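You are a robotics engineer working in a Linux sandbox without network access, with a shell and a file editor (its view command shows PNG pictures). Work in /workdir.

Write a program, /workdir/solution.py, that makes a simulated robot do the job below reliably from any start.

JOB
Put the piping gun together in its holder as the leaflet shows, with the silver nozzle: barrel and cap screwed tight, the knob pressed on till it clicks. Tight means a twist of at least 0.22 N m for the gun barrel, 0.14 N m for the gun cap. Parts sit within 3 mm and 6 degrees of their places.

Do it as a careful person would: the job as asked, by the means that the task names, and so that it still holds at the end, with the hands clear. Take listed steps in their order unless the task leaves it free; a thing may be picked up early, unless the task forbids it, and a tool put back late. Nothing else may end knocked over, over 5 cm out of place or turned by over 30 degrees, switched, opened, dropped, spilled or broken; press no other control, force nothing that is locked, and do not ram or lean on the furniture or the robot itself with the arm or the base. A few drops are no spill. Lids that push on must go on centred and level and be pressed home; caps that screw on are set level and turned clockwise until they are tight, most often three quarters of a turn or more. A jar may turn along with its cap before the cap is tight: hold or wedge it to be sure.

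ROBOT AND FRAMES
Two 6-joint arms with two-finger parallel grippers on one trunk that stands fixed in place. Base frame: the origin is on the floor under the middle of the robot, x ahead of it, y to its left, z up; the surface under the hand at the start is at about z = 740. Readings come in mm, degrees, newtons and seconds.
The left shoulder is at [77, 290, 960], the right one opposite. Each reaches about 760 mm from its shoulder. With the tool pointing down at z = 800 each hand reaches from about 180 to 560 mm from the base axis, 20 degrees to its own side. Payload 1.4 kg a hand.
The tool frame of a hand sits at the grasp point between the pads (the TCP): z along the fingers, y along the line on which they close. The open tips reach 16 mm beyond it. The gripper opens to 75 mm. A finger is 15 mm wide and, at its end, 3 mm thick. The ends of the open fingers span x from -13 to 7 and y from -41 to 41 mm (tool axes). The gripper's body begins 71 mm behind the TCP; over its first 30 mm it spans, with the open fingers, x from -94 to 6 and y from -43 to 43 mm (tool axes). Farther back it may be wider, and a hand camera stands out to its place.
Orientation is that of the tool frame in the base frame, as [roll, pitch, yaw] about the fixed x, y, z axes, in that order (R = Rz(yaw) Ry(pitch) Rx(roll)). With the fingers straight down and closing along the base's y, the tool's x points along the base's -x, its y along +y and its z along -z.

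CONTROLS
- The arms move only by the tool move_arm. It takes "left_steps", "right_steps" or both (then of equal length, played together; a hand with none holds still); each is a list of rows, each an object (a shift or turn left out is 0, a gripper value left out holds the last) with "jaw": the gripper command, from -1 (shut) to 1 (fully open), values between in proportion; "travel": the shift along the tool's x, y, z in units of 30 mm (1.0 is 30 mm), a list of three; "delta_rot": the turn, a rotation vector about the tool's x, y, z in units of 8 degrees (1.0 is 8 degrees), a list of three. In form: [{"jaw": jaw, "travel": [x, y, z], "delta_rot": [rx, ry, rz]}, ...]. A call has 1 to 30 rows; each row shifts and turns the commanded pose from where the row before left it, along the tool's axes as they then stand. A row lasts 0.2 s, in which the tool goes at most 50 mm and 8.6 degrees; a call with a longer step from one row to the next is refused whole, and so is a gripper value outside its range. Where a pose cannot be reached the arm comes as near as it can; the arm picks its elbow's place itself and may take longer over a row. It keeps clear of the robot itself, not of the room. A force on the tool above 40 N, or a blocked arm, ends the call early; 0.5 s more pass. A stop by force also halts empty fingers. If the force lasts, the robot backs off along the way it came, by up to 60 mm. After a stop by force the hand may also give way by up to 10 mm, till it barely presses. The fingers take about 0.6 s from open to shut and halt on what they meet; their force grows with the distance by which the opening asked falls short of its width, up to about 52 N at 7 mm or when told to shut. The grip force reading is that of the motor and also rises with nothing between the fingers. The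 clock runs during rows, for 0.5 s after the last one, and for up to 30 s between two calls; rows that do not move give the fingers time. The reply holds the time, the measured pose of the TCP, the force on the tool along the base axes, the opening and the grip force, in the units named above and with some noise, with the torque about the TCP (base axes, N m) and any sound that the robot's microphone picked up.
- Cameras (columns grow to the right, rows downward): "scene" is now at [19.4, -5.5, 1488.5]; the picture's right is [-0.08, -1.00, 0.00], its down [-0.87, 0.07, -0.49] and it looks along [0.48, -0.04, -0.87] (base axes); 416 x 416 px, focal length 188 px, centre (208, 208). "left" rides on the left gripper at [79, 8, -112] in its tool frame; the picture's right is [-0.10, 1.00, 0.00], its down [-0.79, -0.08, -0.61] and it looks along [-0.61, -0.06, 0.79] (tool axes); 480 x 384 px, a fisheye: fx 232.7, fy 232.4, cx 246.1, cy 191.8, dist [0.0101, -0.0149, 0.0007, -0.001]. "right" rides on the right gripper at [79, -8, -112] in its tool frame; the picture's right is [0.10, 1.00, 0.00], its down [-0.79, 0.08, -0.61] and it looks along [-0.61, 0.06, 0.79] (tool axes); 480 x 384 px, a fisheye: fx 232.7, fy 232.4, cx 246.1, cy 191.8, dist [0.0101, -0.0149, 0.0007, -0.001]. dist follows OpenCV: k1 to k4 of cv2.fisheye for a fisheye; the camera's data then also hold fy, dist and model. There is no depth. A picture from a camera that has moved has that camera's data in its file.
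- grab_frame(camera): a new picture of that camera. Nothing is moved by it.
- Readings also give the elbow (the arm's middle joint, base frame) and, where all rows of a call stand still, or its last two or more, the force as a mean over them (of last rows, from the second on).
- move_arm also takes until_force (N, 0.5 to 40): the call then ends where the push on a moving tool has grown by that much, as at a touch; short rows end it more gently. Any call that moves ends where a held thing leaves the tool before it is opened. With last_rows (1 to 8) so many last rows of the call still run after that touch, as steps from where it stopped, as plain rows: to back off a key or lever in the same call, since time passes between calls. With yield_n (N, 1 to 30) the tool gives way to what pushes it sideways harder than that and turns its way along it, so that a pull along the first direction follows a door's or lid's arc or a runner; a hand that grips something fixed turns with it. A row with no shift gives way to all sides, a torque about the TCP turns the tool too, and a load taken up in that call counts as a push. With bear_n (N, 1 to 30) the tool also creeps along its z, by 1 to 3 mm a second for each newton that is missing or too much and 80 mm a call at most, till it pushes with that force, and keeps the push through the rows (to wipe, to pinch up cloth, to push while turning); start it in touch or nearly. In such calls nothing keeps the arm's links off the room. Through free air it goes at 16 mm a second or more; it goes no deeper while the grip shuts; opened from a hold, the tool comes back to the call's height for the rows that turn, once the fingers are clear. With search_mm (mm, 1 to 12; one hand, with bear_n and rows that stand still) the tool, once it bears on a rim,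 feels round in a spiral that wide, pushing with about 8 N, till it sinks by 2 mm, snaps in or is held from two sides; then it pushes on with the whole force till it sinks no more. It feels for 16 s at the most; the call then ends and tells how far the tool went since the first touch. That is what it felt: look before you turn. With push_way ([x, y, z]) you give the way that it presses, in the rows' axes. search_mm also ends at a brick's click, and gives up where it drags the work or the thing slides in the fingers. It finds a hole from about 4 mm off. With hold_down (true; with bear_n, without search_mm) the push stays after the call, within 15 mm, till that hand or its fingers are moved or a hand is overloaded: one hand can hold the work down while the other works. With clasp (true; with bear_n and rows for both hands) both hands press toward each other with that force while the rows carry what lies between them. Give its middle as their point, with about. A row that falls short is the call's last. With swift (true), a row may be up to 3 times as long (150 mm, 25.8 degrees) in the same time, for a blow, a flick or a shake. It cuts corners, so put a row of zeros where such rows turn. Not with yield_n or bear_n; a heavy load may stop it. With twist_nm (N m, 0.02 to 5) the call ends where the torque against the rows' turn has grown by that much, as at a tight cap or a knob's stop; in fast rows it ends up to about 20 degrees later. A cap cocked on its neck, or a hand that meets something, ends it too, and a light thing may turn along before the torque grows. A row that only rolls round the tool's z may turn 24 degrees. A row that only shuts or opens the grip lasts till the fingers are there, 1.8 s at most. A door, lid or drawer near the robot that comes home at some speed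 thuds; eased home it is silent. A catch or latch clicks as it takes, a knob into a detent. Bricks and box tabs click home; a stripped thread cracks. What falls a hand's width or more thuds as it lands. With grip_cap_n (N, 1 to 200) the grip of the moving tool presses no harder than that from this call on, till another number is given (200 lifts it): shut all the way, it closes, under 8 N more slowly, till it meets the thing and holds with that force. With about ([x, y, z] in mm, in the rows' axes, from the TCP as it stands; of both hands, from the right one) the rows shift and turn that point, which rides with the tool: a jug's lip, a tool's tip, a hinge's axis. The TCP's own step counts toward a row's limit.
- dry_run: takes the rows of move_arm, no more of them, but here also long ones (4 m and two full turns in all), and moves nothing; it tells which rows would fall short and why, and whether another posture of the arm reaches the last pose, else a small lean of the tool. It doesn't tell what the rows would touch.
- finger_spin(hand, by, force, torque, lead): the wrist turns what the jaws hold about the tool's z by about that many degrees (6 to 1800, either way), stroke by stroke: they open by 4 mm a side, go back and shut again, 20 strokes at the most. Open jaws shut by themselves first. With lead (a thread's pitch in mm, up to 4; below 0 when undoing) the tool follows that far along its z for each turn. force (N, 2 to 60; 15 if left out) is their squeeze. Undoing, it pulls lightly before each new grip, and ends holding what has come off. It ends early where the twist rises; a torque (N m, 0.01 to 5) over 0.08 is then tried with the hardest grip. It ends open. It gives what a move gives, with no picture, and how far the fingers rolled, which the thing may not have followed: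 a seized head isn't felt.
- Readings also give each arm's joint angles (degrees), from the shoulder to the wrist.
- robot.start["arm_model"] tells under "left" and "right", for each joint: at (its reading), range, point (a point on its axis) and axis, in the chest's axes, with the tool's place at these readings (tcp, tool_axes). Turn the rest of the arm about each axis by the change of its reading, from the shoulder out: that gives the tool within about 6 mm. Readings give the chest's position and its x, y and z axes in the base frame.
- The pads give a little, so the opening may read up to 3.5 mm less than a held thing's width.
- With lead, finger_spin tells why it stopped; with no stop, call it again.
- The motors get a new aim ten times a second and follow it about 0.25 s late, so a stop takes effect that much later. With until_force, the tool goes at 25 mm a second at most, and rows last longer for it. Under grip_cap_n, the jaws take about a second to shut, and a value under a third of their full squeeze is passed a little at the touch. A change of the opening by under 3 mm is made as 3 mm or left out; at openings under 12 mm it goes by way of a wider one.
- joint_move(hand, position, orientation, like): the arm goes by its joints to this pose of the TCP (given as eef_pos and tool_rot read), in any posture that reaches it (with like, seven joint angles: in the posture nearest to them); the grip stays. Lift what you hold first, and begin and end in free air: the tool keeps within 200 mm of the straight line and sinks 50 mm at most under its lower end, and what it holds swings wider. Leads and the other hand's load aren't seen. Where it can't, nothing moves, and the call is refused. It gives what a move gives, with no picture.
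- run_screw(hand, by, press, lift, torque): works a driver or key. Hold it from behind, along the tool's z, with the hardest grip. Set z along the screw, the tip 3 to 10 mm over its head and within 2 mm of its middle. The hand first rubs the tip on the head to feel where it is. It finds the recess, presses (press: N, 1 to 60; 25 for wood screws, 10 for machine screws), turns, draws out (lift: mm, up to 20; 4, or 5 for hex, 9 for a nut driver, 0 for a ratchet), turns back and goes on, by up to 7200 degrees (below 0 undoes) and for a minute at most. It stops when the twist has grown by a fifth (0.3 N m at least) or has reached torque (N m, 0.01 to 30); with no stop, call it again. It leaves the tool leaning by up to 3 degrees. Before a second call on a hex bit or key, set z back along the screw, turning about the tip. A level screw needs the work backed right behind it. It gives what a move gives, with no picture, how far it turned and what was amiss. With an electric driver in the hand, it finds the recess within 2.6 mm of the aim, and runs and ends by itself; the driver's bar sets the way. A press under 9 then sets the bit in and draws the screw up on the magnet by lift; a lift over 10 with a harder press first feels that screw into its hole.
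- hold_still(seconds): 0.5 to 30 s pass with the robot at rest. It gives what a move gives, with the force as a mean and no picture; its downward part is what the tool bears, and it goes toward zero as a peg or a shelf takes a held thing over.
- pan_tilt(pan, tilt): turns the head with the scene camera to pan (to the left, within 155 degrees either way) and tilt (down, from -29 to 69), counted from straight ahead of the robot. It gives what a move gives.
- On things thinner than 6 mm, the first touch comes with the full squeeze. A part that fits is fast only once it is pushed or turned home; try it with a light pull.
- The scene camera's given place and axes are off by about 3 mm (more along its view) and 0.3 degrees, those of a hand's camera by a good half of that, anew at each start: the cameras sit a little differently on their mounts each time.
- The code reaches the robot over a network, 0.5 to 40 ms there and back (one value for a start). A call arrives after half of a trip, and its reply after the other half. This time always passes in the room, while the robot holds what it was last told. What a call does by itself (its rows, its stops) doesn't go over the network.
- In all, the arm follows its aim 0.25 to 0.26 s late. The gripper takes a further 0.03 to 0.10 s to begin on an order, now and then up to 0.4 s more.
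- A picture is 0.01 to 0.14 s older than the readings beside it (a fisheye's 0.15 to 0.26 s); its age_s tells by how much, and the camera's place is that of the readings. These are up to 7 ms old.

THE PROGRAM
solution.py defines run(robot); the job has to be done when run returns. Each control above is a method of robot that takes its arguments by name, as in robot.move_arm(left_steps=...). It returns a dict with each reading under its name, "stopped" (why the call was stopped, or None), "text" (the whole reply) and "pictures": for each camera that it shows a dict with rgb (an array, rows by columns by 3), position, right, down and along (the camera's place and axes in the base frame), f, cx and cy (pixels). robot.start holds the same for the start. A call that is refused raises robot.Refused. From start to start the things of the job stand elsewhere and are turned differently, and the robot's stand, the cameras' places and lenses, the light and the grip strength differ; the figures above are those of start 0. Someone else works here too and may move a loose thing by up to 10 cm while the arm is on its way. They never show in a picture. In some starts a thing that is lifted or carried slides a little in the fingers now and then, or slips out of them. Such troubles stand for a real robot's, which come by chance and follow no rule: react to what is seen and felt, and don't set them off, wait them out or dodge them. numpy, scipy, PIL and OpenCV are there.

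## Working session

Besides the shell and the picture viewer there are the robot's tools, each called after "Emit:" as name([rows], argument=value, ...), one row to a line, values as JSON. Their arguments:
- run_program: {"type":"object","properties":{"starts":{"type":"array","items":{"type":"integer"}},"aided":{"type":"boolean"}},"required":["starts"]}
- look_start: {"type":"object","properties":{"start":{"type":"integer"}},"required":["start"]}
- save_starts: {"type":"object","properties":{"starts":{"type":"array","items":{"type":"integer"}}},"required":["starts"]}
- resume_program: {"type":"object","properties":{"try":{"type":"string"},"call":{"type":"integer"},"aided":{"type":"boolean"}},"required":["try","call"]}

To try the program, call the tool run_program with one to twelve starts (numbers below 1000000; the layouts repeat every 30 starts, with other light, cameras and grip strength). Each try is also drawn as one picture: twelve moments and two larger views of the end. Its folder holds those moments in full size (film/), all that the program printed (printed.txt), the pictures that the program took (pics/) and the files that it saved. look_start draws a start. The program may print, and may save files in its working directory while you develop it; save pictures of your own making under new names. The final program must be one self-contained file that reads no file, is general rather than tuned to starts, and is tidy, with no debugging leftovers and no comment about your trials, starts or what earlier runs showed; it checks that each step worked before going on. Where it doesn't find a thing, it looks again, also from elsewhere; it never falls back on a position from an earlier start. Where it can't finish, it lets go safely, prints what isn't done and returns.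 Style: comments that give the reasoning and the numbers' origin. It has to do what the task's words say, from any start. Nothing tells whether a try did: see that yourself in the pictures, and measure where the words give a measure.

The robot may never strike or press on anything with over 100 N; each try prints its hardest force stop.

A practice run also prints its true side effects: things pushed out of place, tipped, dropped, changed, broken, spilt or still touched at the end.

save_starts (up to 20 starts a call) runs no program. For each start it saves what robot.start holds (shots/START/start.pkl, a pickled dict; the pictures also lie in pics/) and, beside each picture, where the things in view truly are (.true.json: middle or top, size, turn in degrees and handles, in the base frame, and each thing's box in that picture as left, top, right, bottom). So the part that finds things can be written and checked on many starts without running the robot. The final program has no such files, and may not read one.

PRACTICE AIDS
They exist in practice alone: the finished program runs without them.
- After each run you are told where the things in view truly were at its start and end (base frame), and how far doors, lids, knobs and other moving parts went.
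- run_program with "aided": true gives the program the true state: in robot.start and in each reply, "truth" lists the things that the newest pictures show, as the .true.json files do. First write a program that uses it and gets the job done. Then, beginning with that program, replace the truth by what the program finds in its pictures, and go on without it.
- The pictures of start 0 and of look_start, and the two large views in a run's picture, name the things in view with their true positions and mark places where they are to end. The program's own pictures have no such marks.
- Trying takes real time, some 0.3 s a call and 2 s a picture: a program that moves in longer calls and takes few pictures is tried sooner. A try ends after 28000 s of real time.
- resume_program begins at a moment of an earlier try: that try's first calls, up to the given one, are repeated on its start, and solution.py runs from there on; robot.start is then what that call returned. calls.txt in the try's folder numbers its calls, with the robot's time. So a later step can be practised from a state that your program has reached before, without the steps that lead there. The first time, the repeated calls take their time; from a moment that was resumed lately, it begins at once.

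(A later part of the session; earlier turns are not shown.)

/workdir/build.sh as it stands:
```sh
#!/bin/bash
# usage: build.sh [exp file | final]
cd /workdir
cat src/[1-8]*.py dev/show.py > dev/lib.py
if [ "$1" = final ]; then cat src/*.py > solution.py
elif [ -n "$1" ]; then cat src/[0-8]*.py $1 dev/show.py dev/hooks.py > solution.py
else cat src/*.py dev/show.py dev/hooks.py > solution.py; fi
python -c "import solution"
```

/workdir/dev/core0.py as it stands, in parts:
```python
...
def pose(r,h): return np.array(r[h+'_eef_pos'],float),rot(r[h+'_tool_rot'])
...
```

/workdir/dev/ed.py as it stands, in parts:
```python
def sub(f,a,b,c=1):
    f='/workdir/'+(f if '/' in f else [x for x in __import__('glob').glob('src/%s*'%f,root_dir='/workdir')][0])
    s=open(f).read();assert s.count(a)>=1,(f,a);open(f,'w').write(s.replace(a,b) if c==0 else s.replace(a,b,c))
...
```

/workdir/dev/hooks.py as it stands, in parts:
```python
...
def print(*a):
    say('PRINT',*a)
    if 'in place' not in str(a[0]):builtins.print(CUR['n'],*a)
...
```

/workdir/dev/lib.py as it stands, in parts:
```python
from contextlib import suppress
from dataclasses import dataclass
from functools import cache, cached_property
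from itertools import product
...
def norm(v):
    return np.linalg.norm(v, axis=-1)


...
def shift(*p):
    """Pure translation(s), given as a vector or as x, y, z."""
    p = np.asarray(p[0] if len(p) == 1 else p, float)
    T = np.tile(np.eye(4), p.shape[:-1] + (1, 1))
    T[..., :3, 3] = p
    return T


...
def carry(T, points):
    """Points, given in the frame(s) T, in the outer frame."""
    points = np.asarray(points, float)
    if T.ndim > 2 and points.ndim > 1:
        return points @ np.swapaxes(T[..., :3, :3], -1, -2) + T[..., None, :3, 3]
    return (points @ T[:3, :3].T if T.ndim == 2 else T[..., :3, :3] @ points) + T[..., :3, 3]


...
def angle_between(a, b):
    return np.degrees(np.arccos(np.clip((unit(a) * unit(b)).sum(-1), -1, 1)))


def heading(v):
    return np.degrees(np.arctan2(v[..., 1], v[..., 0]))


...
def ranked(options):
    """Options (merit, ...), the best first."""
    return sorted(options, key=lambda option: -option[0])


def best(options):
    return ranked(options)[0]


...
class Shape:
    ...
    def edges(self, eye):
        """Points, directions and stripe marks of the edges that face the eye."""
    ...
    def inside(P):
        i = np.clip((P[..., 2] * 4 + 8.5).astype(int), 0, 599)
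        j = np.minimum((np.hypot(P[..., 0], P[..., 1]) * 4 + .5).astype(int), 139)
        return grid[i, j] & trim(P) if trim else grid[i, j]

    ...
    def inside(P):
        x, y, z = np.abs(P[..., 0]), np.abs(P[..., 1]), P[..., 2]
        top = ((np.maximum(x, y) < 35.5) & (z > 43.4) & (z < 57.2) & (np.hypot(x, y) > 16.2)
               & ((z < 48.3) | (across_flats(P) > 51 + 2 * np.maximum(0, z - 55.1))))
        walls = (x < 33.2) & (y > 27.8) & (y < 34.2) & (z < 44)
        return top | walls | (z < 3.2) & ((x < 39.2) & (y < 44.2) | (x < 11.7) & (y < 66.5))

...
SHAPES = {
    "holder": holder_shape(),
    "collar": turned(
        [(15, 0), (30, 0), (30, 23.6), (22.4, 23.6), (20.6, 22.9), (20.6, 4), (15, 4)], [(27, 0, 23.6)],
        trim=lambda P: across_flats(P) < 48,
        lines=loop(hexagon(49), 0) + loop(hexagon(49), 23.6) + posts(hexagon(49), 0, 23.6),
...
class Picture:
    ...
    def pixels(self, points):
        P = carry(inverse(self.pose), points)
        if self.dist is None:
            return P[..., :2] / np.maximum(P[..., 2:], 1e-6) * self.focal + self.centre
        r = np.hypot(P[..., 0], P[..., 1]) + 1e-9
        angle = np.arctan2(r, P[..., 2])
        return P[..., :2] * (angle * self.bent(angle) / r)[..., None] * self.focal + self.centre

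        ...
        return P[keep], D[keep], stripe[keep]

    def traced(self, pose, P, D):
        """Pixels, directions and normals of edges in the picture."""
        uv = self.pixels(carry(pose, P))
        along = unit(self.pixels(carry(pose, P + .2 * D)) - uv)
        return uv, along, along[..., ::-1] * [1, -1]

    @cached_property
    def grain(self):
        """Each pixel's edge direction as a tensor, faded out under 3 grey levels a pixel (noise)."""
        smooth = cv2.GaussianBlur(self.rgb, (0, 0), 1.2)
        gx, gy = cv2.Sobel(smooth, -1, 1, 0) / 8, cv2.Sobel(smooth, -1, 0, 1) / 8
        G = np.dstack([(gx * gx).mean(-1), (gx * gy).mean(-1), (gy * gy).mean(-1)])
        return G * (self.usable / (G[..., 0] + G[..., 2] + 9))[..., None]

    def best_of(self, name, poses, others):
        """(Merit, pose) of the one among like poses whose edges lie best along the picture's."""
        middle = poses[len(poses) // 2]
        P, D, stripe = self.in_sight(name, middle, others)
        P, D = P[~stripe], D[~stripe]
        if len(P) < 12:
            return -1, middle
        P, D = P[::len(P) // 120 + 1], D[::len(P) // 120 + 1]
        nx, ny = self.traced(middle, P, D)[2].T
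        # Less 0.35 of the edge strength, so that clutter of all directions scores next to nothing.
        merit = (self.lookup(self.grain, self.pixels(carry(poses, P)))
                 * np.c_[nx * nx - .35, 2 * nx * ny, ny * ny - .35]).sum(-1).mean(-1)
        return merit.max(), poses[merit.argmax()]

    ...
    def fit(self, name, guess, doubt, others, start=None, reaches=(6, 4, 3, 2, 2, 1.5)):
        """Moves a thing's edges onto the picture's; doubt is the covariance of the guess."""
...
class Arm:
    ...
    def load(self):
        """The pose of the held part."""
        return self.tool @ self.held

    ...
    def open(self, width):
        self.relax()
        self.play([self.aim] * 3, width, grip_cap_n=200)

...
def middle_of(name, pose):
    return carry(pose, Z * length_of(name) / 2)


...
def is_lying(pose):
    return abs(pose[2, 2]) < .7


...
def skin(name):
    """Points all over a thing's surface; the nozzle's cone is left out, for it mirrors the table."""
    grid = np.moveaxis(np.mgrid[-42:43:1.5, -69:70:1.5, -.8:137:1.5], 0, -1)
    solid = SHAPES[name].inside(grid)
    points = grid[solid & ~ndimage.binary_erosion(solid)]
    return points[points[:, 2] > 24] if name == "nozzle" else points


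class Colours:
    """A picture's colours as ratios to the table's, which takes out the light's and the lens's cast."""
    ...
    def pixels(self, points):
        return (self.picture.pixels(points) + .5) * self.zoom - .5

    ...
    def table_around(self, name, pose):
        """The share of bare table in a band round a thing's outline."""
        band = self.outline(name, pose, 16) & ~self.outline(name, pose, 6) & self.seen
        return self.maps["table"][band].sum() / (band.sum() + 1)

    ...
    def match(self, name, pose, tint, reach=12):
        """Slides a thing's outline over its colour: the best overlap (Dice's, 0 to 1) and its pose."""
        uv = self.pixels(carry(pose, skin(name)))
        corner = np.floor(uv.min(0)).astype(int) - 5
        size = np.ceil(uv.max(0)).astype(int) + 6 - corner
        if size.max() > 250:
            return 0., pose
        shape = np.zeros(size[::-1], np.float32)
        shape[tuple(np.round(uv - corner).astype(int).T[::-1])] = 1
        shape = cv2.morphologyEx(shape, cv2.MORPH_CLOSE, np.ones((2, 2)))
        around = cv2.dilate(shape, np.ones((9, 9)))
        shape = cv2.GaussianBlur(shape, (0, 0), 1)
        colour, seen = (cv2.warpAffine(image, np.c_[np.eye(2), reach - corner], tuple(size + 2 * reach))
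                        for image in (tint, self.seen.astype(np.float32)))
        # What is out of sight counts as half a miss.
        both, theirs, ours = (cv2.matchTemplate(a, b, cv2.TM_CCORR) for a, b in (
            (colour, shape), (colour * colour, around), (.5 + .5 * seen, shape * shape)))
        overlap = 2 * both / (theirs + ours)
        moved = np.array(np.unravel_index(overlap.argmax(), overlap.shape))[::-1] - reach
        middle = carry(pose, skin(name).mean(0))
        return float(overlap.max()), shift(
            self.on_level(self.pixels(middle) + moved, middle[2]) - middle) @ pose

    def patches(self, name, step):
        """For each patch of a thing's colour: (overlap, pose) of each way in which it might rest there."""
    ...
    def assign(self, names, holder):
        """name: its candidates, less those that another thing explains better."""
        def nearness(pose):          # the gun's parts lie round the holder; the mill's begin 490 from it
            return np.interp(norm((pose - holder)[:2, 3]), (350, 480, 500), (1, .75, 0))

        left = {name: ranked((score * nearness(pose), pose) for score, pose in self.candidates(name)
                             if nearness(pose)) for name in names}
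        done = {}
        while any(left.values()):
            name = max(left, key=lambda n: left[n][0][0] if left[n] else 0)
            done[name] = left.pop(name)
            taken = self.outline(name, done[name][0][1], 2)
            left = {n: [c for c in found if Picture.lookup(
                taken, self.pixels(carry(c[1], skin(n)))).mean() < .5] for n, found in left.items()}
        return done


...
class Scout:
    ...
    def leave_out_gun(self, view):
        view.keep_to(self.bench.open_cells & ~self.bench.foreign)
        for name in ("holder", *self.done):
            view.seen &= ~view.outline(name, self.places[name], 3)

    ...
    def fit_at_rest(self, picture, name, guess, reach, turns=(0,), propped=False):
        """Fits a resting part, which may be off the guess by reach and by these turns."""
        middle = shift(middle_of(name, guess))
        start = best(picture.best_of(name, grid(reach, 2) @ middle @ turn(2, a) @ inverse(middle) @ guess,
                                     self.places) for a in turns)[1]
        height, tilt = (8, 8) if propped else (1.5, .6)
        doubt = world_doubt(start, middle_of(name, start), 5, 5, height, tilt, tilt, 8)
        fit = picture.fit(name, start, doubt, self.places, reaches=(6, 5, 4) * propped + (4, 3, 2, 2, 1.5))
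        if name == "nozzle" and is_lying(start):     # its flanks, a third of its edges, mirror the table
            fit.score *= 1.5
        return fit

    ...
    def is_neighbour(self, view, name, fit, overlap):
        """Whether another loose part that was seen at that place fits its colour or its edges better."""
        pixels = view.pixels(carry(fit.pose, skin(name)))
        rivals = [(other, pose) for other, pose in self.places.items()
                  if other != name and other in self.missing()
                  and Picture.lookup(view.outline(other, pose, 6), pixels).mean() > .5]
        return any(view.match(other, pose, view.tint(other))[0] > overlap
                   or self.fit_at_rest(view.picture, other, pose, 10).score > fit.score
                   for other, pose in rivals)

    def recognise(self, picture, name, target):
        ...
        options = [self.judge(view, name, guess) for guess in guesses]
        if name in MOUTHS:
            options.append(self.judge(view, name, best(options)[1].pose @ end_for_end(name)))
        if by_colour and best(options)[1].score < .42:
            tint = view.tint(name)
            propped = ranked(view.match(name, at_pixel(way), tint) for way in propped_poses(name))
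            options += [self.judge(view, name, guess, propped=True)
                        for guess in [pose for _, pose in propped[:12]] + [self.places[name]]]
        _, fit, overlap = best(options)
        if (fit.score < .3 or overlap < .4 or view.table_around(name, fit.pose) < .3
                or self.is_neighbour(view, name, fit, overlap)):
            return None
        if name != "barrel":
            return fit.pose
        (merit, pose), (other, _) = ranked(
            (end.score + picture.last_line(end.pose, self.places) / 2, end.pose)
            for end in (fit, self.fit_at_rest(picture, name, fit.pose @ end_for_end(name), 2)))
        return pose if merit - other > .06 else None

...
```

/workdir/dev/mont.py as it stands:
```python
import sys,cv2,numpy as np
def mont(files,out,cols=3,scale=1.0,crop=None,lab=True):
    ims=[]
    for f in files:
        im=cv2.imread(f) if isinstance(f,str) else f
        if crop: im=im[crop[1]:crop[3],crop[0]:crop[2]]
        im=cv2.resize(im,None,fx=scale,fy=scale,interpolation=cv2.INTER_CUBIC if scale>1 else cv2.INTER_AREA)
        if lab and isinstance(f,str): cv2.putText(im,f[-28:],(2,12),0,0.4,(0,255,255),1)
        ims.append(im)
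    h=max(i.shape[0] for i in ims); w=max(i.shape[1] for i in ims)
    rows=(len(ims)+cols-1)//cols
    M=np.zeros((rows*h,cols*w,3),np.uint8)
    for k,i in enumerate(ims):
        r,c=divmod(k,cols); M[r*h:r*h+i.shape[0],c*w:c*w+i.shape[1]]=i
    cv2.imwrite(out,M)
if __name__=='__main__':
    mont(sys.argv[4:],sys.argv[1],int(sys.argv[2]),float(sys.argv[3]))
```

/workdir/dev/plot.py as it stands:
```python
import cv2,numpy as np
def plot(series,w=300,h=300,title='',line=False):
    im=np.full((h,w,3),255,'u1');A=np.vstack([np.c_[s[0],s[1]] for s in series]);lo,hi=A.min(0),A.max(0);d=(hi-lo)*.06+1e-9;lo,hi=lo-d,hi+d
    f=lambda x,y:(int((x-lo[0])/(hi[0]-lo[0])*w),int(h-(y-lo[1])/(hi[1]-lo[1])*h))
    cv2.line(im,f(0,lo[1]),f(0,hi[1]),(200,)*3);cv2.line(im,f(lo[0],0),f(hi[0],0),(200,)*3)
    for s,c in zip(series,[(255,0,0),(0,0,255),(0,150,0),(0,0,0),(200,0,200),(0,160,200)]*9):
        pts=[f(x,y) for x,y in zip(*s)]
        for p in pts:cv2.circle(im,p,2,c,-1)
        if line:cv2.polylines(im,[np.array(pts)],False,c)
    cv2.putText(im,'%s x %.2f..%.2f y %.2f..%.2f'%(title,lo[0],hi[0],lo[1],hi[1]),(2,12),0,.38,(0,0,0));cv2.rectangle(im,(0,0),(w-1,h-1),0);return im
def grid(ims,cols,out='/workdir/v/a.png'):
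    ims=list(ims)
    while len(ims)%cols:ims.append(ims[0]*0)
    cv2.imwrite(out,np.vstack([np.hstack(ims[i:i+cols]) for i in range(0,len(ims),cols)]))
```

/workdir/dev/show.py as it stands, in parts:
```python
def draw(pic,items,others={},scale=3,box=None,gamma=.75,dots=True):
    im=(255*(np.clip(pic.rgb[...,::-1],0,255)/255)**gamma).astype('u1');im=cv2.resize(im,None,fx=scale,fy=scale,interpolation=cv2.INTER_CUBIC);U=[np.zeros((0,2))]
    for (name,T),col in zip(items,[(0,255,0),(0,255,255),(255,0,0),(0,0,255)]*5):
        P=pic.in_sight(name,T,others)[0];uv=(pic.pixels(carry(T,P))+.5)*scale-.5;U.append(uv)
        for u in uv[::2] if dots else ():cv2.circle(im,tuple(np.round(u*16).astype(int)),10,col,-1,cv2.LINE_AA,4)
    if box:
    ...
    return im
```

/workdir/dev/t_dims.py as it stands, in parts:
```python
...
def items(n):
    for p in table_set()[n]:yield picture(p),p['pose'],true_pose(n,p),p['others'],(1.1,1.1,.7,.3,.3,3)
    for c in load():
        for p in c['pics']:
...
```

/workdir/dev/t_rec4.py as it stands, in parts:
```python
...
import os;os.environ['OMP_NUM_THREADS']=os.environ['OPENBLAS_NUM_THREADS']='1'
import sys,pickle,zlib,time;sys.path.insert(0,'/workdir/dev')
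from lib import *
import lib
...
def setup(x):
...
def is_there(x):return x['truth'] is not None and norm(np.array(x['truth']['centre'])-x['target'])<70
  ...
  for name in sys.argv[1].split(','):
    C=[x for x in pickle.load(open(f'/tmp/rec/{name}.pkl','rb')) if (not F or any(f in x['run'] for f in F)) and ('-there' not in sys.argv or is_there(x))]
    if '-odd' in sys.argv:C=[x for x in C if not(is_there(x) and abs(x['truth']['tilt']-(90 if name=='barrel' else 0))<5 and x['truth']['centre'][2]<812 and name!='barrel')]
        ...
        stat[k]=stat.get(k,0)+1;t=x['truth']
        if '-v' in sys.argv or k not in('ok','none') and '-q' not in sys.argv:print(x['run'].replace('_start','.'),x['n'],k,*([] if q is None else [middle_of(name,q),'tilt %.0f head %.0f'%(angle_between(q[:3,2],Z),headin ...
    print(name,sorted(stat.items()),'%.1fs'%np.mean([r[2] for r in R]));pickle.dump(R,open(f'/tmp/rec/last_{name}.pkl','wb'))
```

View /workdir/v/a.png

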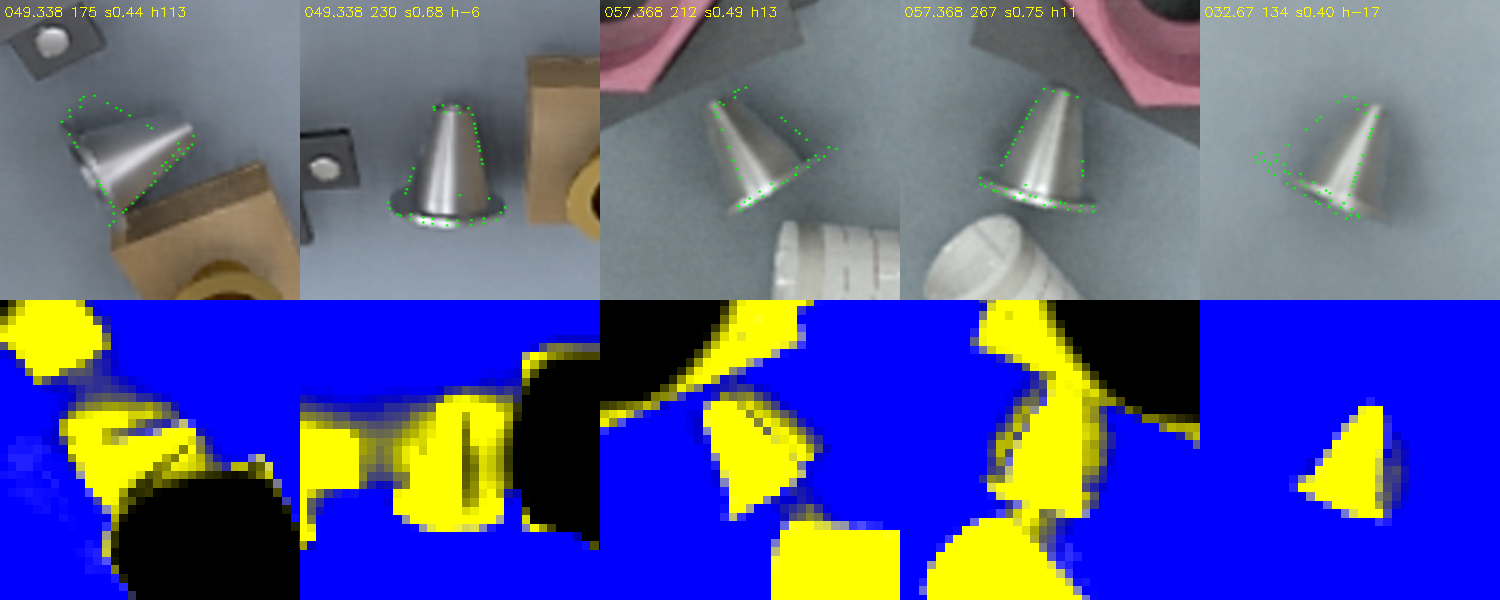

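```bash
cd /workdir && cp -r src /tmp/src_v2a && grep -n "skin(" src/*.py && cat dev/ed.py && PYTHONPATH=dev python - <<'E'
from ed import *
sub('60','''    """Points all over a thing's surface; the nozzle's cone is left out, for it mirrors the table."""
    grid = np.moveaxis(np.mgrid[-42:43:1.5, -69:70:1.5, -.8:137:1.5], 0, -1)
    solid = SHAPES[name].inside(grid)
    points = grid[solid & ~ndimage.binary_erosion(solid)]
    return points[points[:, 2] > 24] if name == "nozzle" else points
''','''    """Points all over a thing's surface."""
    grid = np.moveaxis(np.mgrid[-42:43:1.5, -69:70:1.5, -.8:137:1.5], 0, -1)
    solid = SHAPES[name].inside(grid)
    return grid[solid & ~ndimage.binary_erosion(solid)]


def tinted(name, pose):
    """The points of a thing that show its colour: a standing nozzle's cone mirrors the table."""
    points = skin(name)
    return carry(pose, points[points[:, 2] > 24] if name == "nozzle" and pose[2, 2] > .7 else points)
''')
sub('60','''        uv = self.pixels(carry(pose, skin(name)))
''','''        points = tinted(name, pose)
        uv, middle = self.pixels(points), points.mean(0)
''')
sub('60','''        middle = carry(pose, skin(name).mean(0))
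''','')
sub('60','''self.pixels(carry(c[1], skin(n)))''','''self.pixels(tinted(n, c[1]))''')
sub('80','''view.pixels(carry(fit.pose, skin(name)))''','''view.pixels(tinted(name, fit.pose))''')
E
./build.sh; python dev/t_rec4.py nozzle -there -odd
```

```text
src/60_survey.py:75:    return [shift(*-middle_of(name, T)[:2], TABLE - carry(T, skin(name))[:, 2].min()) @ T for T in ways]
src/60_survey.py:82:    return [shift(0, 0, TABLE + z - carry(T, skin(name))[:, 2].min()) @ T for T in ways for z in (0, 20)]
src/60_survey.py:86:def skin(name):
src/60_survey.py:168:        uv = self.pixels(carry(pose, skin(name)))
src/60_survey.py:185:        middle = carry(pose, skin(name).mean(0))
src/60_survey.py:229:                taken, self.pixels(carry(c[1], skin(n)))).mean() < .5] for n, found in left.items()}
src/80_job.py:281:        pixels = view.pixels(carry(fit.pose, skin(name)))
src/80_job.py:524:        middle, body = middle_of(name, self.places[name]), carry(self.places[name], skin(name)[::20])
def sub(f,a,b,c=1):
    f='/workdir/'+(f if '/' in f else [x for x in __import__('glob').glob('src/%s*'%f,root_dir='/workdir')][0])
    s=open(f).read();assert s.count(a)>=1,(f,a);open(f,'w').write(s.replace(a,b) if c==0 else s.replace(a,b,c))
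def between(f,a,b,new):
    f='/workdir/'+(f if '/' in f else [x for x in __import__('glob').glob('src/%s*'%f,root_dir='/workdir')][0])
    s=open(f).read();i=s.index(a);j=s.index(b,i) if b else len(s);open(f,'w').write(s[:i]+new+s[j:])
035.239 196 WRONG [329.  60. 752.] tilt 67 head 113 ([326.0, 63.0, 757.0], 180)
035.239 199 WRONG [328.  63. 752.] tilt 67 head 146 ([326.0, 63.0, 757.0], 180)
035.239 274 WRONG [265. -54. 752.] tilt 67 head -105 ([264.0, -58.0, 757.0], 180)
036.239 336 WRONG [323.  64. 752.] tilt 67 head 142 ([321.0, 65.0, 757.0], 180)
038.239 196 WRONG [328.  64. 752.] tilt 67 head 157 ([326.0, 63.0, 757.0], 180)
038.239 292 WRONG [321.  58. 752.] tilt 67 head -93 ([321.0, 56.0, 757.0], 180)
038.239 344 miss ([320.0, 54.0, 757.0], 180)
039.239 196 WRONG [329.  60. 751.] tilt 67 head 114 ([326.0, 63.0, 757.0], 180)
040.239 193 WRONG [331.  62. 752.] tilt 67 head 173 ([326.0, 63.0, 757.0], 180)
041.234 172 WRONG [688. 265. 752.] tilt 67 head 160 ([686.0, 258.0, 757.0], 180)
041.234 235 miss ([686.0, 258.0, 757.0], 180)
049.338 222 WRONG [384. -18. 752.] tilt 67 head 96 ([380.0, 0.0, 752.0], 68)
049.338 233 WRONG [377. -12. 756.] tilt 93 head -9 ([380.0, 0.0, 752.0], 68)
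049.338 273 WRONG [385. -24. 752.] tilt 67 head 81 ([380.0, 0.0, 752.0], 68)
049.338 322 WRONG [383. -18. 754.] tilt 81 head 88 ([380.0, 0.0, 752.0], 68)
049.338 325 miss ([380.0, 0.0, 752.0], 68)
057.368 203 miss ([459, -96, 752], 67)
057.368 209 miss ([459, -96, 752], 67)
057.368 257 miss ([459, -96, 752], 67)
057.368 262 miss ([459, -96, 752], 67)
057.368 270 miss ([459, -96, 752], 67)
057.368 279 miss ([459, -96, 752], 67)
057.368 301 miss ([459, -96, 752], 67)
057.368 330 miss ([459, -96, 752], 67)
057.368 342 miss ([459, -96, 752], 67)
nozzle [('WRONG', 13), ('miss', 12), ('ok', 169)] 0.7s
```

```bash
cd /workdir && cat > dev/seg.py <<'E'
import sys;sys.path.insert(0,'/workdir/dev')
from t_rec4 import *
name=sys.argv[1]
C=[x for x in pickle.load(open(f'/tmp/rec/{name}.pkl','rb')) if is_there(x)]
C=[x for x in C if not(abs(x['truth']['tilt']-(90 if name=='barrel' else 0))<5 and x['truth']['centre'][2]<812 and name!='barrel')]
R=pickle.load(open(f'/tmp/rec/last_{name}.pkl','rb'));assert len(R)==len(C)
S={}
for x,(k,q,_) in zip(C,R):S.setdefault((x['run'].replace('_start','.'),tuple(x['truth']['centre']),x['truth']['tilt']),[]).append((x['n'],q))
good=bad=none=0
for key,L in S.items():
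    Q=[q for _,q in L if q is not None and abs(angle_between(q[:3,2],Z)-key[2])<12]
    def close(a,b):return norm(middle_of(name,a)-middle_of(name,b))<4 and angle_between(a[:3,2],b[:3,2])<14
    ref=max(Q,key=lambda a:sum(close(a,b) for b in Q)-.01*norm(middle_of(name,a)-key[1])) if Q else None
    s=''
    for n,q in L:
        if q is None:none+=1;s+=' %d-'%n
        elif ref is not None and close(q,ref):good+=1;s+=' .'
        else:bad+=1;s+=' %d(%.0f,%.0f)'%(n,*((norm(middle_of(name,q)-middle_of(name,ref)),angle_between(q[:3,2],ref[:3,2])) if ref is not None else (99,99)))
    if '(' in s or '-' in s or '-v' in sys.argv:print(key[0],key[2],ref is not None and (middle_of(name,ref)-key[1]),s)
print('good',good,'bad',bad,'none',none)
E
python dev/seg.py nozzle
```

```text
031.140 68 [ 1. -1. -0.]  . 139(6,1) . . .
031.140 68 [ 2. -1. -0.]  181(6,7) . . 202(6,7) 205(6,6) .
032.126 68 [-0.  1.  0.]  128(5,0) . .
032.67 68 [ 1.  2. -0.]  134(8,11) . 140(6,1) . 146(7,8)
032.67 68 [ 1.  3. -0.]  161(9,4) . 179(5,2) 182(6,8) . .
035.239 180 [ 1. -0. -0.]  . 196(6,113) 199(5,113) .
035.239 180 [-0.  0.  1.]  274(7,113) .
036.239 180 [ 1.  1. -0.]  . . . 336(5,113) .
038.239 180 [ 1.  0. -1.]  . 196(4,113) .
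038.239 180 [1. 0. 0.]  . 292(6,113) . .
038.239 180 [1. 0. 0.]  . 344- .
039.239 180 [ 2. -0. -1.]  . 196(6,113)
040.239 180 [ 1.  0. -0.]  193(6,113) . .
041.234 180 [ 1.  5. -1.]  . . . 172(5,113) . . . . . . . . . . 235- . . . . .
049.338 68 [ 3. -1.  0.]  . . . . . . . 192(11,86) . . 222(17,92) . . 233(13,26) . . . . 273(23,79) . . . . 322(17,90) 325- .
057.368 67 [ 0. -8. -0.]  203- . 209- 212(13,0) 215(5,101) . 257- 262- 267(14,5) 270- 276(14,5) 279- . 301- 327(5,102) 330- . 342-
good 152 bad 30 none 12
```

```bash
cd /workdir && cat > /tmp/ch.py <<'E'
import sys;sys.path.insert(0,'/workdir/dev')
from t_rec4 import *
from plot import grid as G
name='nozzle';C=pickle.load(open(f'/tmp/rec/{name}.pkl','rb'));A=[];B=[];Cc=[]
for a in sys.argv[1:]:
  r,ns=a.split(':')
  for n in map(int,ns.split(',')):
    x=[x for x in C if x['run']==r.replace('.','_start') and x['n']==n][0];j,p=setup(x);t=x['truth']
    c=p.pixels(np.array(t['centre'],float));u,v=np.clip(c*2.4,0,(1151,921)).astype(int)
    def crop(im):return cv2.copyMakeBorder(cv2.resize(np.clip(im,0,255).astype('u1'),None,fx=2.4,fy=2.4,interpolation=cv2.INTER_CUBIC),100,100,100,100,0)[v:v+200,u:u+200].copy()
    A.append(crop(p.rgb[...,::-1]));L=np.log(p.rgb+4);h=L[...,0]-L[...,2];h0=np.median(h[:150]);B.append(crop(np.dstack([80+700*(h-h0)]*3)))
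    lum=p.rgb.mean(-1,keepdims=True);Cc.append(crop((p.rgb*np.minimum(1,cv2.medianBlur(lum.astype('u1'),41)[...,None]/(lum+1)))[...,::-1]))
G(A+B+Cc,len(A))
E
python /tmp/ch.py 049.338:192 057.368:212 032.67:134,161 031.140:139 032.126:128 035.239:196
```

```text
(no output)
```

View /workdir/v/a.png

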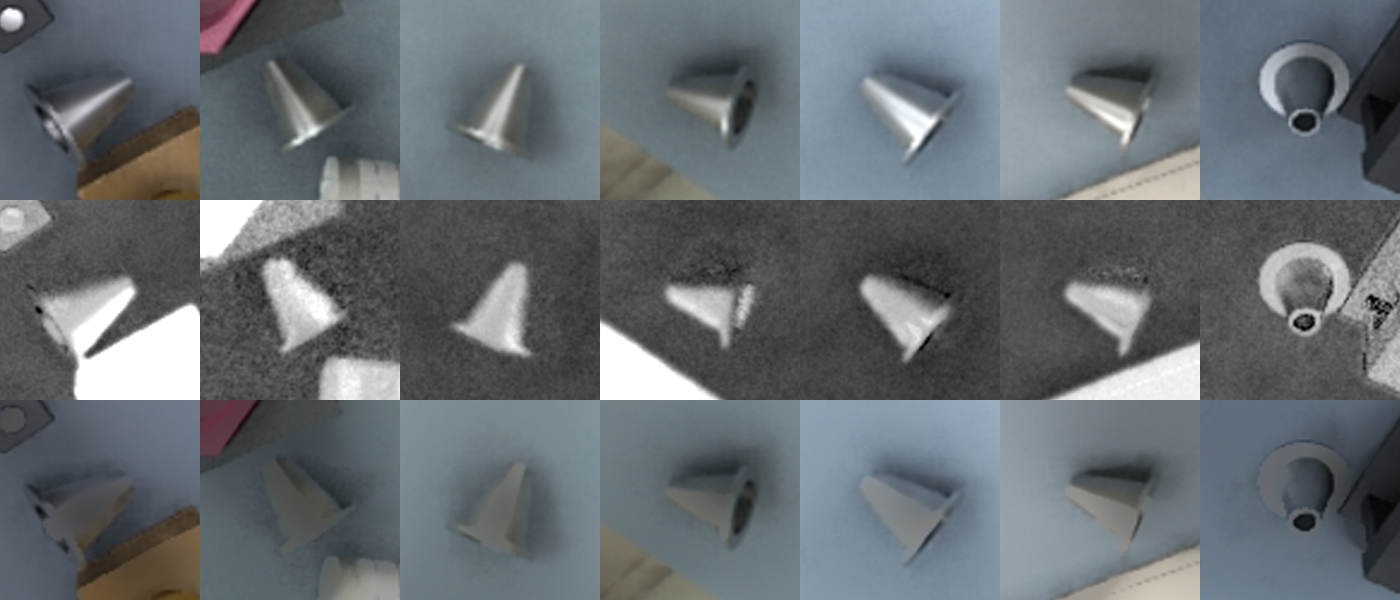

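```bash
cd /workdir && PYTHONPATH=dev python - <<'E'
from ed import *
sub('00','from contextlib import suppress\n','from contextlib import suppress\nfrom copy import copy\n')
sub('40','''    def best_of(self, name, poses, others):
''','''    @cached_property
    def matt(self):
        """The picture with hues in place of shades, for the gleams on steel would pass for edges."""
        import os
        K,M=map(float,os.environ.get('V','200,0').split(','))
        other, logs = copy(self), np.log(self.rgb + 4)
        vars(other).pop("grain", None)
        hue=K*(logs[...,0]-logs[...,2]);lum=self.rgb.mean(-1)
        if M>=10:lum=np.minimum(lum,cv2.medianBlur(lum.astype('u1'),41));M-=10
        other.rgb = np.dstack([hue,hue,M*lum]).astype(np.float32)
        return other

    def best_of(self, name, poses, others):
''')
sub('80','''        middle = shift(middle_of(name, guess))
        start = best(''','''        middle = shift(middle_of(name, guess))
        if name == "nozzle" and is_lying(guess):
            picture = picture.matt
        start = best(''')
sub('80','''            fit.score *= 1.5
''','''            fit.score *= float(__import__('os').environ.get('B',1.5))
''')
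E
./build.sh; for v in 200,0 200,11 200,.5; do echo V=$v; V=$v B=1.2 python dev/t_rec4.py nozzle -there -odd -q;  python dev/seg.py nozzle; done
```

```text
V=200,0
nozzle [('WRONG', 13), ('miss', 12), ('ok', 169)] 0.7s
031.140 68 [ 1. -1. -0.]  . 139(6,1) . . .
031.140 68 [ 2. -1. -0.]  181(6,7) . . 202(6,7) 205(6,6) .
032.126 68 [-0.  1.  0.]  128(5,0) . .
032.67 68 [ 1.  2. -0.]  134(8,11) . 140(6,1) . 146(7,8)
032.67 68 [ 1.  3. -0.]  161(9,4) . 179(5,2) 182(6,8) . .
035.239 180 [ 1. -0. -0.]  . 196(6,113) 199(5,113) .
035.239 180 [-0.  0.  1.]  274(7,113) .
036.239 180 [ 1.  1. -0.]  . . . 336(5,113) .
038.239 180 [ 1.  0. -1.]  . 196(4,113) .
038.239 180 [1. 0. 0.]  . 292(6,113) . .
038.239 180 [1. 0. 0.]  . 344- .
039.239 180 [ 2. -0. -1.]  . 196(6,113)
040.239 180 [ 1.  0. -0.]  193(6,113) . .
041.234 180 [ 1.  5. -1.]  . . . 172(5,113) . . . . . . . . . . 235- . . . . .
049.338 68 [ 3. -1.  0.]  . . . . . . . 192(11,86) . . 222(17,92) . . 233(13,26) . . . . 273(23,79) . . . . 322(17,90) 325- .
057.368 67 [ 0. -8. -0.]  203- . 209- 212(13,0) 215(5,101) . 257- 262- 267(14,5) 270- 276(14,5) 279- . 301- 327(5,102) 330- . 342-
good 152 bad 30 none 12
V=200,11
nozzle [('WRONG', 13), ('miss', 12), ('ok', 169)] 0.7s
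031.140 68 [ 1. -1. -0.]  . 139(6,1) . . .
031.140 68 [ 2. -1. -0.]  181(6,7) . . 202(6,7) 205(6,6) .
032.126 68 [-0.  1.  0.]  128(5,0) . .
032.67 68 [ 1.  2. -0.]  134(8,11) . 140(6,1) . 146(7,8)
032.67 68 [ 1.  3. -0.]  161(9,4) . 179(5,2) 182(6,8) . .
035.239 180 [ 1. -0. -0.]  . 196(6,113) 199(5,113) .
035.239 180 [-0.  0.  1.]  274(7,113) .
036.239 180 [ 1.  1. -0.]  . . . 336(5,113) .
038.239 180 [ 1.  0. -1.]  . 196(4,113) .
038.239 180 [1. 0. 0.]  . 292(6,113) . .
038.239 180 [1. 0. 0.]  . 344- .
039.239 180 [ 2. -0. -1.]  . 196(6,113)
040.239 180 [ 1.  0. -0.]  193(6,113) . .
041.234 180 [ 1.  5. -1.]  . . . 172(5,113) . . . . . . . . . . 235- . . . . .
049.338 68 [ 3. -1.  0.]  . . . . . . . 192(11,86) . . 222(17,92) . . 233(13,26) . . . . 273(23,79) . . . . 322(17,90) 325- .
057.368 67 [ 0. -8. -0.]  203- . 209- 212(13,0) 215(5,101) . 257- 262- 267(14,5) 270- 276(14,5) 279- . 301- 327(5,102) 330- . 342-
good 152 bad 30 none 12
V=200,.5
nozzle [('WRONG', 13), ('miss', 12), ('ok', 169)] 0.7s
031.140 68 [ 1. -1. -0.]  . 139(6,1) . . .
031.140 68 [ 2. -1. -0.]  181(6,7) . . 202(6,7) 205(6,6) .
032.126 68 [-0.  1.  0.]  128(5,0) . .
032.67 68 [ 1.  2. -0.]  134(8,11) . 140(6,1) . 146(7,8)
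032.67 68 [ 1.  3. -0.]  161(9,4) . 179(5,2) 182(6,8) . .
035.239 180 [ 1. -0. -0.]  . 196(6,113) 199(5,113) .
035.239 180 [-0.  0.  1.]  274(7,113) .
036.239 180 [ 1.  1. -0.]  . . . 336(5,113) .
038.239 180 [ 1.  0. -1.]  . 196(4,113) .
038.239 180 [1. 0. 0.]  . 292(6,113) . .
038.239 180 [1. 0. 0.]  . 344- .
039.239 180 [ 2. -0. -1.]  . 196(6,113)
040.239 180 [ 1.  0. -0.]  193(6,113) . .
041.234 180 [ 1.  5. -1.]  . . . 172(5,113) . . . . . . . . . . 235- . . . . .
049.338 68 [ 3. -1.  0.]  . . . . . . . 192(11,86) . . 222(17,92) . . 233(13,26) . . . . 273(23,79) . . . . 322(17,90) 325- .
057.368 67 [ 0. -8. -0.]  203- . 209- 212(13,0) 215(5,101) . 257- 262- 267(14,5) 270- 276(14,5) 279- . 301- 327(5,102) 330- . 342-
good 152 bad 30 none 12Traceback (most recent call last):
  File "<stdin>", line 2, in <module>
  File "/workdir/dev/ed.py", line 3, in sub
    s=open(f).read();assert s.count(a)>=1,(f,a);open(f,'w').write(s.replace(a,b) if c==0 else s.replace(a,b,c))
                            ^^^^^^^^^^^^^
AssertionError: ('/workdir/src/00_head.py', 'from contextlib import suppress\n')
```

```bash
cd /workdir && PYTHONPATH=dev python - <<'E' || exit
from ed import *
sub('10','from contextlib import suppress\n','from contextlib import suppress\nfrom copy import copy\n')
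sub('40','''    def best_of(self, name, poses, others):
''','''    @cached_property
    def matt(self):
        """The picture with hues in place of shades, for the gleams on steel would pass for edges."""
        import os
        K,M=map(float,os.environ.get('V','200,0').split(','))
        other, logs = copy(self), np.log(self.rgb + 4)
        vars(other).pop("grain", None)
        hue=K*(logs[...,0]-logs[...,2]);lum=self.rgb.mean(-1)
        if M>=10:lum=np.minimum(lum,cv2.medianBlur(lum.astype('u1'),41));M-=10
        other.rgb = np.dstack([hue,hue,M*lum]).astype(np.float32)
        return other

    def best_of(self, name, poses, others):
''')
sub('80','''        middle = shift(middle_of(name, guess))
        start = best(''','''        middle = shift(middle_of(name, guess))
        if name == "nozzle" and is_lying(guess):
            picture = picture.matt
        start = best(''')
sub('80','''            fit.score *= 1.5
''','''            fit.score *= float(__import__('os').environ.get('B',1.5))
''')
E
./build.sh; for v in 200,0 200,11 200,.5; do echo V=$v; V=$v B=1.2 python dev/t_rec4.py nozzle -there -odd -q;  python dev/seg.py nozzle; done
```

```text
V=200,0
nozzle [('WRONG', 11), ('miss', 52), ('ok', 131)] 1.1s
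031.140 68 [-0.  0.  2.]  136- . . 154- 157-
031.140 68 [ 3. -0.  0.]  . 184- 187- . 205- 208-
032.126 68 [-1.  1.  1.]  128(10,109) 131- .
032.140 68 False  167- 170-
032.149 68 False  149- 152(99,99)
032.67 68 [1. 2. 0.]  134- . 140- 143- .
032.67 68 [3. 3. 0.]  161- 164- . . 185- 188-
035.217 68 False  153- 156(99,99)
035.239 68 [ 2. -1.  0.]  162- .
038.239 180 [1. 0. 0.]  . 292(6,113) . .
038.239 180 [1. 0. 0.]  . 344(6,113) .
040.239 68 [ 2.  1. -0.]  . 237-
041.234 180 [ 1.  5. -1.]  . . . . . . . . . . . . . . 235- . . . . .
045.309 68 [ 3.  1. -0.]  159(7,5) .
045.310 68 [ 6.  3. -0.]  113(9,57) . . . 150- 153- 166(5,2) 169- 172(18,90) . 188- 200- 203- 218- 221- 234(6,3) 237(6,113) 249(25,11) .
046.310 68 False  113- 116(99,99)
047.319 68 False  103(99,99)
049.338 68 [ 4. -0. -0.]  . 149- . . 175- . . 192(10,109) . . . . . . . . . . 273- . . 301- . . 325- .
049.338 68 False  392- 395-
049.341 66 [-6.  3. -1.]  180- .
049.343 68 [ 1. -2. -0.]  163- .
057.368 67 [-0. -2.  0.]  203- . 209- . . . 257- 262- . 270- . 279- 298- 301- 327- 330- 339- 342-
good 127 bad 15 none 52
V=200,11
nozzle [('WRONG', 3), ('miss', 17), ('ok', 174)] 0.8s
031.140 68 [ 1. -1. -0.]  136- . . . .
032.67 68 [-1.  2. -0.]  134- . . . .
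035.217 68 [-3. -4. -1.]  153- .
035.239 68 [ 2. -1. -0.]  162- .
035.239 180 [-0.  0.  1.]  274(8,113) .
038.239 180 [1. 0. 0.]  . 292(7,113) . .
038.239 180 [1. 0. 0.]  . 344(7,113) .
041.234 180 [ 1.  5. -1.]  . . . . . . . . . . . . . . 235- . . . . .
045.310 68 [ 4.  2. -0.]  . . . . . . . . . . . . . 218- . 234(6,5) . 249- .
046.310 68 [ 4.  1. -0.]  . 116(5,3)
049.338 68 [ 3. -1.  0.]  . . . . . . . 192(10,103) . . . . . . . . . . 273(9,111) . . 301(12,110) . . . .
057.368 67 [-0. -2.  0.]  203- . 209- . . . 257- 262- . 270- . 279- . 301- 327- 330- . 342-
good 169 bad 8 none 17
V=200,.5
nozzle [('WRONG', 3), ('miss', 36), ('ok', 155)] 1.0s
031.140 68 [ 1. -1. -0.]  136- . . 154- .
031.140 68 [ 2. -0. -0.]  . 184- 187- . . 208-
032.140 68 [ 2.  1. -0.]  . 170-
032.67 68 [1. 2. 0.]  134- . 140(8,105) 143- .
032.67 68 [2. 3. 0.]  161- . . . . .
035.217 68 [-4. -5.  0.]  153- .
035.239 68 [ 2. -1. -0.]  162- .
035.239 180 [-0.  0.  1.]  274(8,113) .
038.239 180 [1. 0. 0.]  . 292(7,113) . .
038.239 180 [1. 0. 0.]  . 344(7,113) .
041.234 180 [ 1.  5. -1.]  . . . . . . . . . . . . . . 235- . . . . .
045.310 68 [ 6.  3. -0.]  113- . . . 150- . . 169- . . 188- . . 218- 221- 234(6,3) 237(8,3) 249- .
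046.310 68 False  113- 116-
049.338 68 [ 3. -1.  0.]  . . . . 175- . . 192(9,103) . . . . . . . . . . 273- . . 301- . . . .
049.341 66 [-5.  3. -1.]  180- .
049.343 68 [-0. -1. -1.]  163- .
057.368 67 [-1. -2.  0.]  203- . 209- . . . 257- 262- . 270- . 279- . 301- 327- 330- . 342-
good 151 bad 7 none 36
```

```bash
cd /workdir && PYTHONPATH=dev python - <<'E' || exit
from ed import *
sub('80','''        _, fit, overlap = best(options)
        if (fit.score < .3 or overlap < .4 or view.table_around(name, fit.pose) < .3
                or self.is_neighbour(view, name, fit, overlap)):
            return None
''','''        _, fit, overlap = next((option for option in ranked(options)
                                if not self.is_neighbour(view, name, *option[1:])), (0, None, 0))
        if overlap < .4 or fit.score < .3 or view.table_around(name, fit.pose) < .3:
            return None
''')
E
./build.sh; for v in 200,11 300,11 300,11.7; do echo V=$v; V=$v B=1.5 python dev/t_rec4.py nozzle -there -odd -q;  python dev/seg.py nozzle; done
```

```text
V=200,11
nozzle [('WRONG', 14), ('miss', 11), ('ok', 169)] 0.7s
031.140 68 [ 1. -1. -0.]  136(9,18) . . . .
032.67 68 [-1.  2. -0.]  134- . . . .
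035.239 180 [ 1. -0. -0.]  . . 199(5,113) .
035.239 180 [1. 1. 0.]  . 239(7,113)
035.239 180 [-0.  0.  1.]  274(8,113) .
036.239 180 [0. 0. 0.]  . 224(8,113) . .
036.239 180 [ 1.  1. -0.]  274(6,113) . . . .
038.239 180 [ 1.  0. -1.]  193(6,113) 196(5,113) .
038.239 180 [1. 0. 0.]  . 292(7,113) . .
038.239 180 [1. 0. 0.]  340(7,113) 344(7,113) .
041.234 180 [ 1.  5. -1.]  . . . . . . . . . . . . . . 235- . . 250(12,113) . .
045.310 68 [ 4.  2. -0.]  . . . . . . . . . . . . . . . 234(6,5) . . .
049.338 68 [ 3. -1.  0.]  . . . . . . . 192(10,103) . . . . . . . . . . 273(9,111) . . 301(12,110) . . . .
049.338 180 False  352(99,99) 355(99,99)
057.368 67 [-0. -2.  0.]  203- . 209- . . . 257- 262- . 270- . 279- . 301- . 330- . 342-
good 165 bad 18 none 11
V=300,11
nozzle [('WRONG', 33), ('miss', 9), ('ok', 152)] 0.6s
031.140 68 [ 2. -0. -0.]  136(8,19) . . . .
035.239 68 [ 2. -1. -0.]  162(5,6) .
035.239 180 [ 1. -0. -0.]  193(6,113) 196(6,113) 199(6,113) .
035.239 180 [1. 1. 0.]  . 239(8,113)
035.239 180 [-0.  0.  1.]  274(8,113) .
036.239 180 [ 1.  0. -0.]  193(6,113) . .
036.239 180 [0. 0. 0.]  . 224(8,113) . .
036.239 180 [ 1.  1. -1.]  274(6,113) . . . 339(6,114)
037.234 180 [ 1.  6. -1.]  157(17,113) . . .
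037.234 180 [-0.  6. -1.]  206(10,113) .
037.234 180 [ 1.  7. -1.]  253(17,113) .
038.239 180 [ 1.  0. -1.]  193(6,113) 196(5,113) .
038.239 180 [1. 0. 0.]  288(7,113) 292(7,113) . .
038.239 180 [1. 0. 0.]  340(7,113) 344(7,113) .
039.239 180 [ 2.  0. -1.]  193(6,113) .
039.239 180 [-0.  0.  0.]  . 341(8,113)
040.239 180 [ 1.  0. -0.]  193(6,113) . .
041.234 180 [ 1.  5. -1.]  . 160(11,113) . . . . 193(11,113) . . . . . 229(9,113) . 235(8,113) 238(10,113) 247(5,113) 250(12,113) 259(12,113) .
045.310 68 [ 4.  2. -0.]  . . . . . . . . . . . . . 218(6,5) . 234(5,4) . . .
049.338 68 [ 3. -1.  0.]  . . . . . . . 192(10,103) . . . . . . . . . . 273(9,111) . . . . . . .
049.338 180 False  352(99,99) 355(99,99)
057.368 67 [-0. -2.  0.]  203- . 209- . . . 257- 262- . 270- . 279- . 301- . 330- . 342-
good 148 bad 37 none 9
V=300,11.7
nozzle [('WRONG', 39), ('miss', 8), ('ok', 147)] 0.6s
035.239 180 [ 1. -0. -0.]  193(6,113) 196(6,113) 199(6,113) .
035.239 180 [1. 1. 0.]  . 239(8,113)
035.239 180 [-0.  0.  1.]  274(8,113) .
036.239 180 [ 1.  0. -0.]  193(6,113) . .
036.239 180 [0. 0. 0.]  . 224(8,113) . .
036.239 180 [ 1.  1. -1.]  274(6,113) . . 336(6,113) 339(6,114)
037.234 180 [ 1.  8. -1.]  157(17,113) . 181(14,113) 184(16,113)
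037.234 180 [-0.  6. -1.]  . 209(16,113)
037.234 180 [ 1.  7. -1.]  253(17,113) .
037.234 180 [ 0.  6. -1.]  277(11,113) .
038.239 180 [ 1.  0. -1.]  193(6,113) 196(5,113) .
038.239 180 [1. 0. 0.]  . 292(7,113) . .
038.239 180 [1. 0. 0.]  340(7,113) 344(7,113) .
039.239 180 [-1.  0.  0.]  . 232(8,113)
039.239 180 [-0.  0.  0.]  . 341(8,113)
040.239 180 [ 1.  0. -0.]  193(6,113) 196(5,113) .
041.234 180 [ 1.  5. -1.]  157(16,113) 160(11,113) . 172(6,113) . . 193(11,113) . 205(16,113) . . . 229(9,113) . 235(16,113) 238(10,113) 247(5,113) 250(12,113) . 262(12,113)
045.310 68 [ 4.  1. -0.]  . . . . . . . . . . . . . . . 234(6,7) . . .
049.338 68 [ 3. -1.  0.]  . . . . . . . 192(10,103) . . . . . . . . . . 273(11,109) . . . . . . .
049.338 180 False  352(99,99) 355(99,99)
057.368 67 [-1. -2.  0.]  203(7,117) . 209- . . . 257- 262- . 270- . 279- . 301- . 330- . 342-
good 144 bad 42 none 8
```

```bash
cd /workdir && cat > /tmp/bc.py <<'E'
import sys;sys.path.insert(0,'/workdir/dev')
from t_rec4 import *
np.set_printoptions(precision=0)
name='nozzle';C=pickle.load(open(f'/tmp/rec/{name}.pkl','rb'))
for a in sys.argv[1:]:
  r,ns=a.split(':')
  for n in map(int,ns.split(',')):
    x=[x for x in C if x['run']==r.replace('.','_start') and x['n']==n][0];j,p=setup(x);t=x['truth']
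    view=Colours(p,j.bench.open_cells);j.leave_out_gun(view);print(r,n,'target',x['target'],'truth',t['centre'],'barrel',middle_of('barrel',j.places['barrel']))
    for ways in view.patches(name,10):
        o,q=best(ways)
        if norm(middle_of(name,q)-x['target'])<80:print('   %.2f'%o,middle_of(name,q),'tilt %.0f head %.0f'%(angle_between(q[:3,2],Z),heading(q[:3,2])))
E
python /tmp/bc.py 057.368:203,209,257,262,270,212 049.338:192,273
```

```text
057.368 203 target [459. -98. 756.] truth [459, -96, 752] barrel [531. -66. 760.]
057.368 209 target [ 459. -105.  752.] truth [459, -96, 752] barrel [531. -66. 760.]
057.368 257 target [ 467. -103.  752.] truth [459, -96, 752] barrel [531. -66. 760.]
057.368 262 target [ 467. -103.  752.] truth [459, -96, 752] barrel [531. -66. 760.]
   0.79 [ 510. -107.  752.] tilt 67 head 110
057.368 270 target [ 467. -103.  752.] truth [459, -96, 752] barrel [531. -66. 760.]
057.368 212 target [ 459. -105.  752.] truth [459, -96, 752] barrel [531. -66. 760.]
   0.87 [452. -98. 752.] tilt 67 head 20
049.338 192 target [385.  -1. 751.] truth [380.0, 0.0, 752.0] barrel [537. -64. 760.]
   0.92 [383.  -5. 752.] tilt 67 head -20
049.338 273 target [387.   8. 759.] truth [380.0, 0.0, 752.0] barrel [537. -64. 760.]
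   0.94 [394.  -5. 752.] tilt 67 head -130
```

```bash
cd /workdir && cat /tmp/src_v2a/[1-8]*.py dev/show.py > dev/lib_old.py && sed -i 's/^from lib import \*$/exec("from %s import *"%os.environ.get("LIB","lib"))/; /^import lib$/d' dev/t_rec4.py && cat dev/t_survey.py | head -40; cat dev/scenes.py; (LIB=lib_old timeout 570 python dev/t_rec4.py nozzle,cap,sleeve,knob -q)
```

```text
import sys,pickle,time;sys.path.insert(0,'dev')
from lib import *
from scenes import *
from mont import mont
np.set_printoptions(precision=2,suppress=True,linewidth=200)
ims=[]
for k,d,T in scenes():
    t0=time.time();p=Picture(d);C=Colours(p);top,cov=C.table_top()
    tall=ndimage.binary_dilation(cv2.morphologyEx(cov.astype('u1'),cv2.MORPH_OPEN,np.ones((33,33),'u1')),iterations=4)&cov
    C.keep_to(top&~tall)
    H=C.candidates('holder');f=p.fit('holder',H[0][1],spread(3,3,1,.3,.3,6),{},reaches=(1.5,1.5,1.5));e=f.pose[:3,3]-T['nozzle block']['centre']-[10,-190,-10]
    s='%d H %.2f/%.2f %s %.1f |'%(k,H[0][0],H[1][0] if len(H)>1 else 0,e.round(),wrap(heading(f.pose[:3,0]),180))
    C.seen&=~C.outline('holder',f.pose,3);A=C.assign(TRUE,f.pose)
    for n in TRUE:
        c=A.get(n)
        s+=' %s %.2f/%.2f e%.0f z%.0f'%(n[:3],c[0][0],c[1][0] if len(c)>1 else 0,norm((middle_of(n,c[0][1])-T[TRUE[n]]['centre'])[:2]),c[0][1][2,2]) if c else ' %s NONE'%n
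    print(s,round(time.time()-t0,1));ims.append(np.dstack([cov,top,tall])[::-1,::-1].astype('u1')*200)
mont(ims,'v/a.png',4)
import pickle,json,glob,numpy as np
TRUE=dict(collar='gun collar',nozzle='round nozzle',barrel='gun barrel',plunger='gun plunger',cap='gun cap',sleeve='dose sleeve',knob='gun knob')
def truth(k):
    T={}
    for f in glob.glob(f'/workdir/shots/{k%30}/pics/*.true.json'):
        for t in json.load(open(f))['things']:T[t['name']]=t
    return T
def scenes():
    for f in sorted(glob.glob('/workdir/runs/*/scene.pkl')):
        k=int(f.split('start')[1].split('/')[0]);yield k,pickle.load(open(f,'rb'))[0],truth(k)
nozzle [('WRONG', 45), ('miss', 23), ('none', 115), ('ok', 252)] 0.6s
cap [('WRONG', 4), ('ok', 82)] 0.6s
sleeve [('none', 1), ('ok', 96)] 0.5s
knob [('WRONG', 1), ('miss', 1), ('none', 18), ('ok', 116)] 1.0s
```

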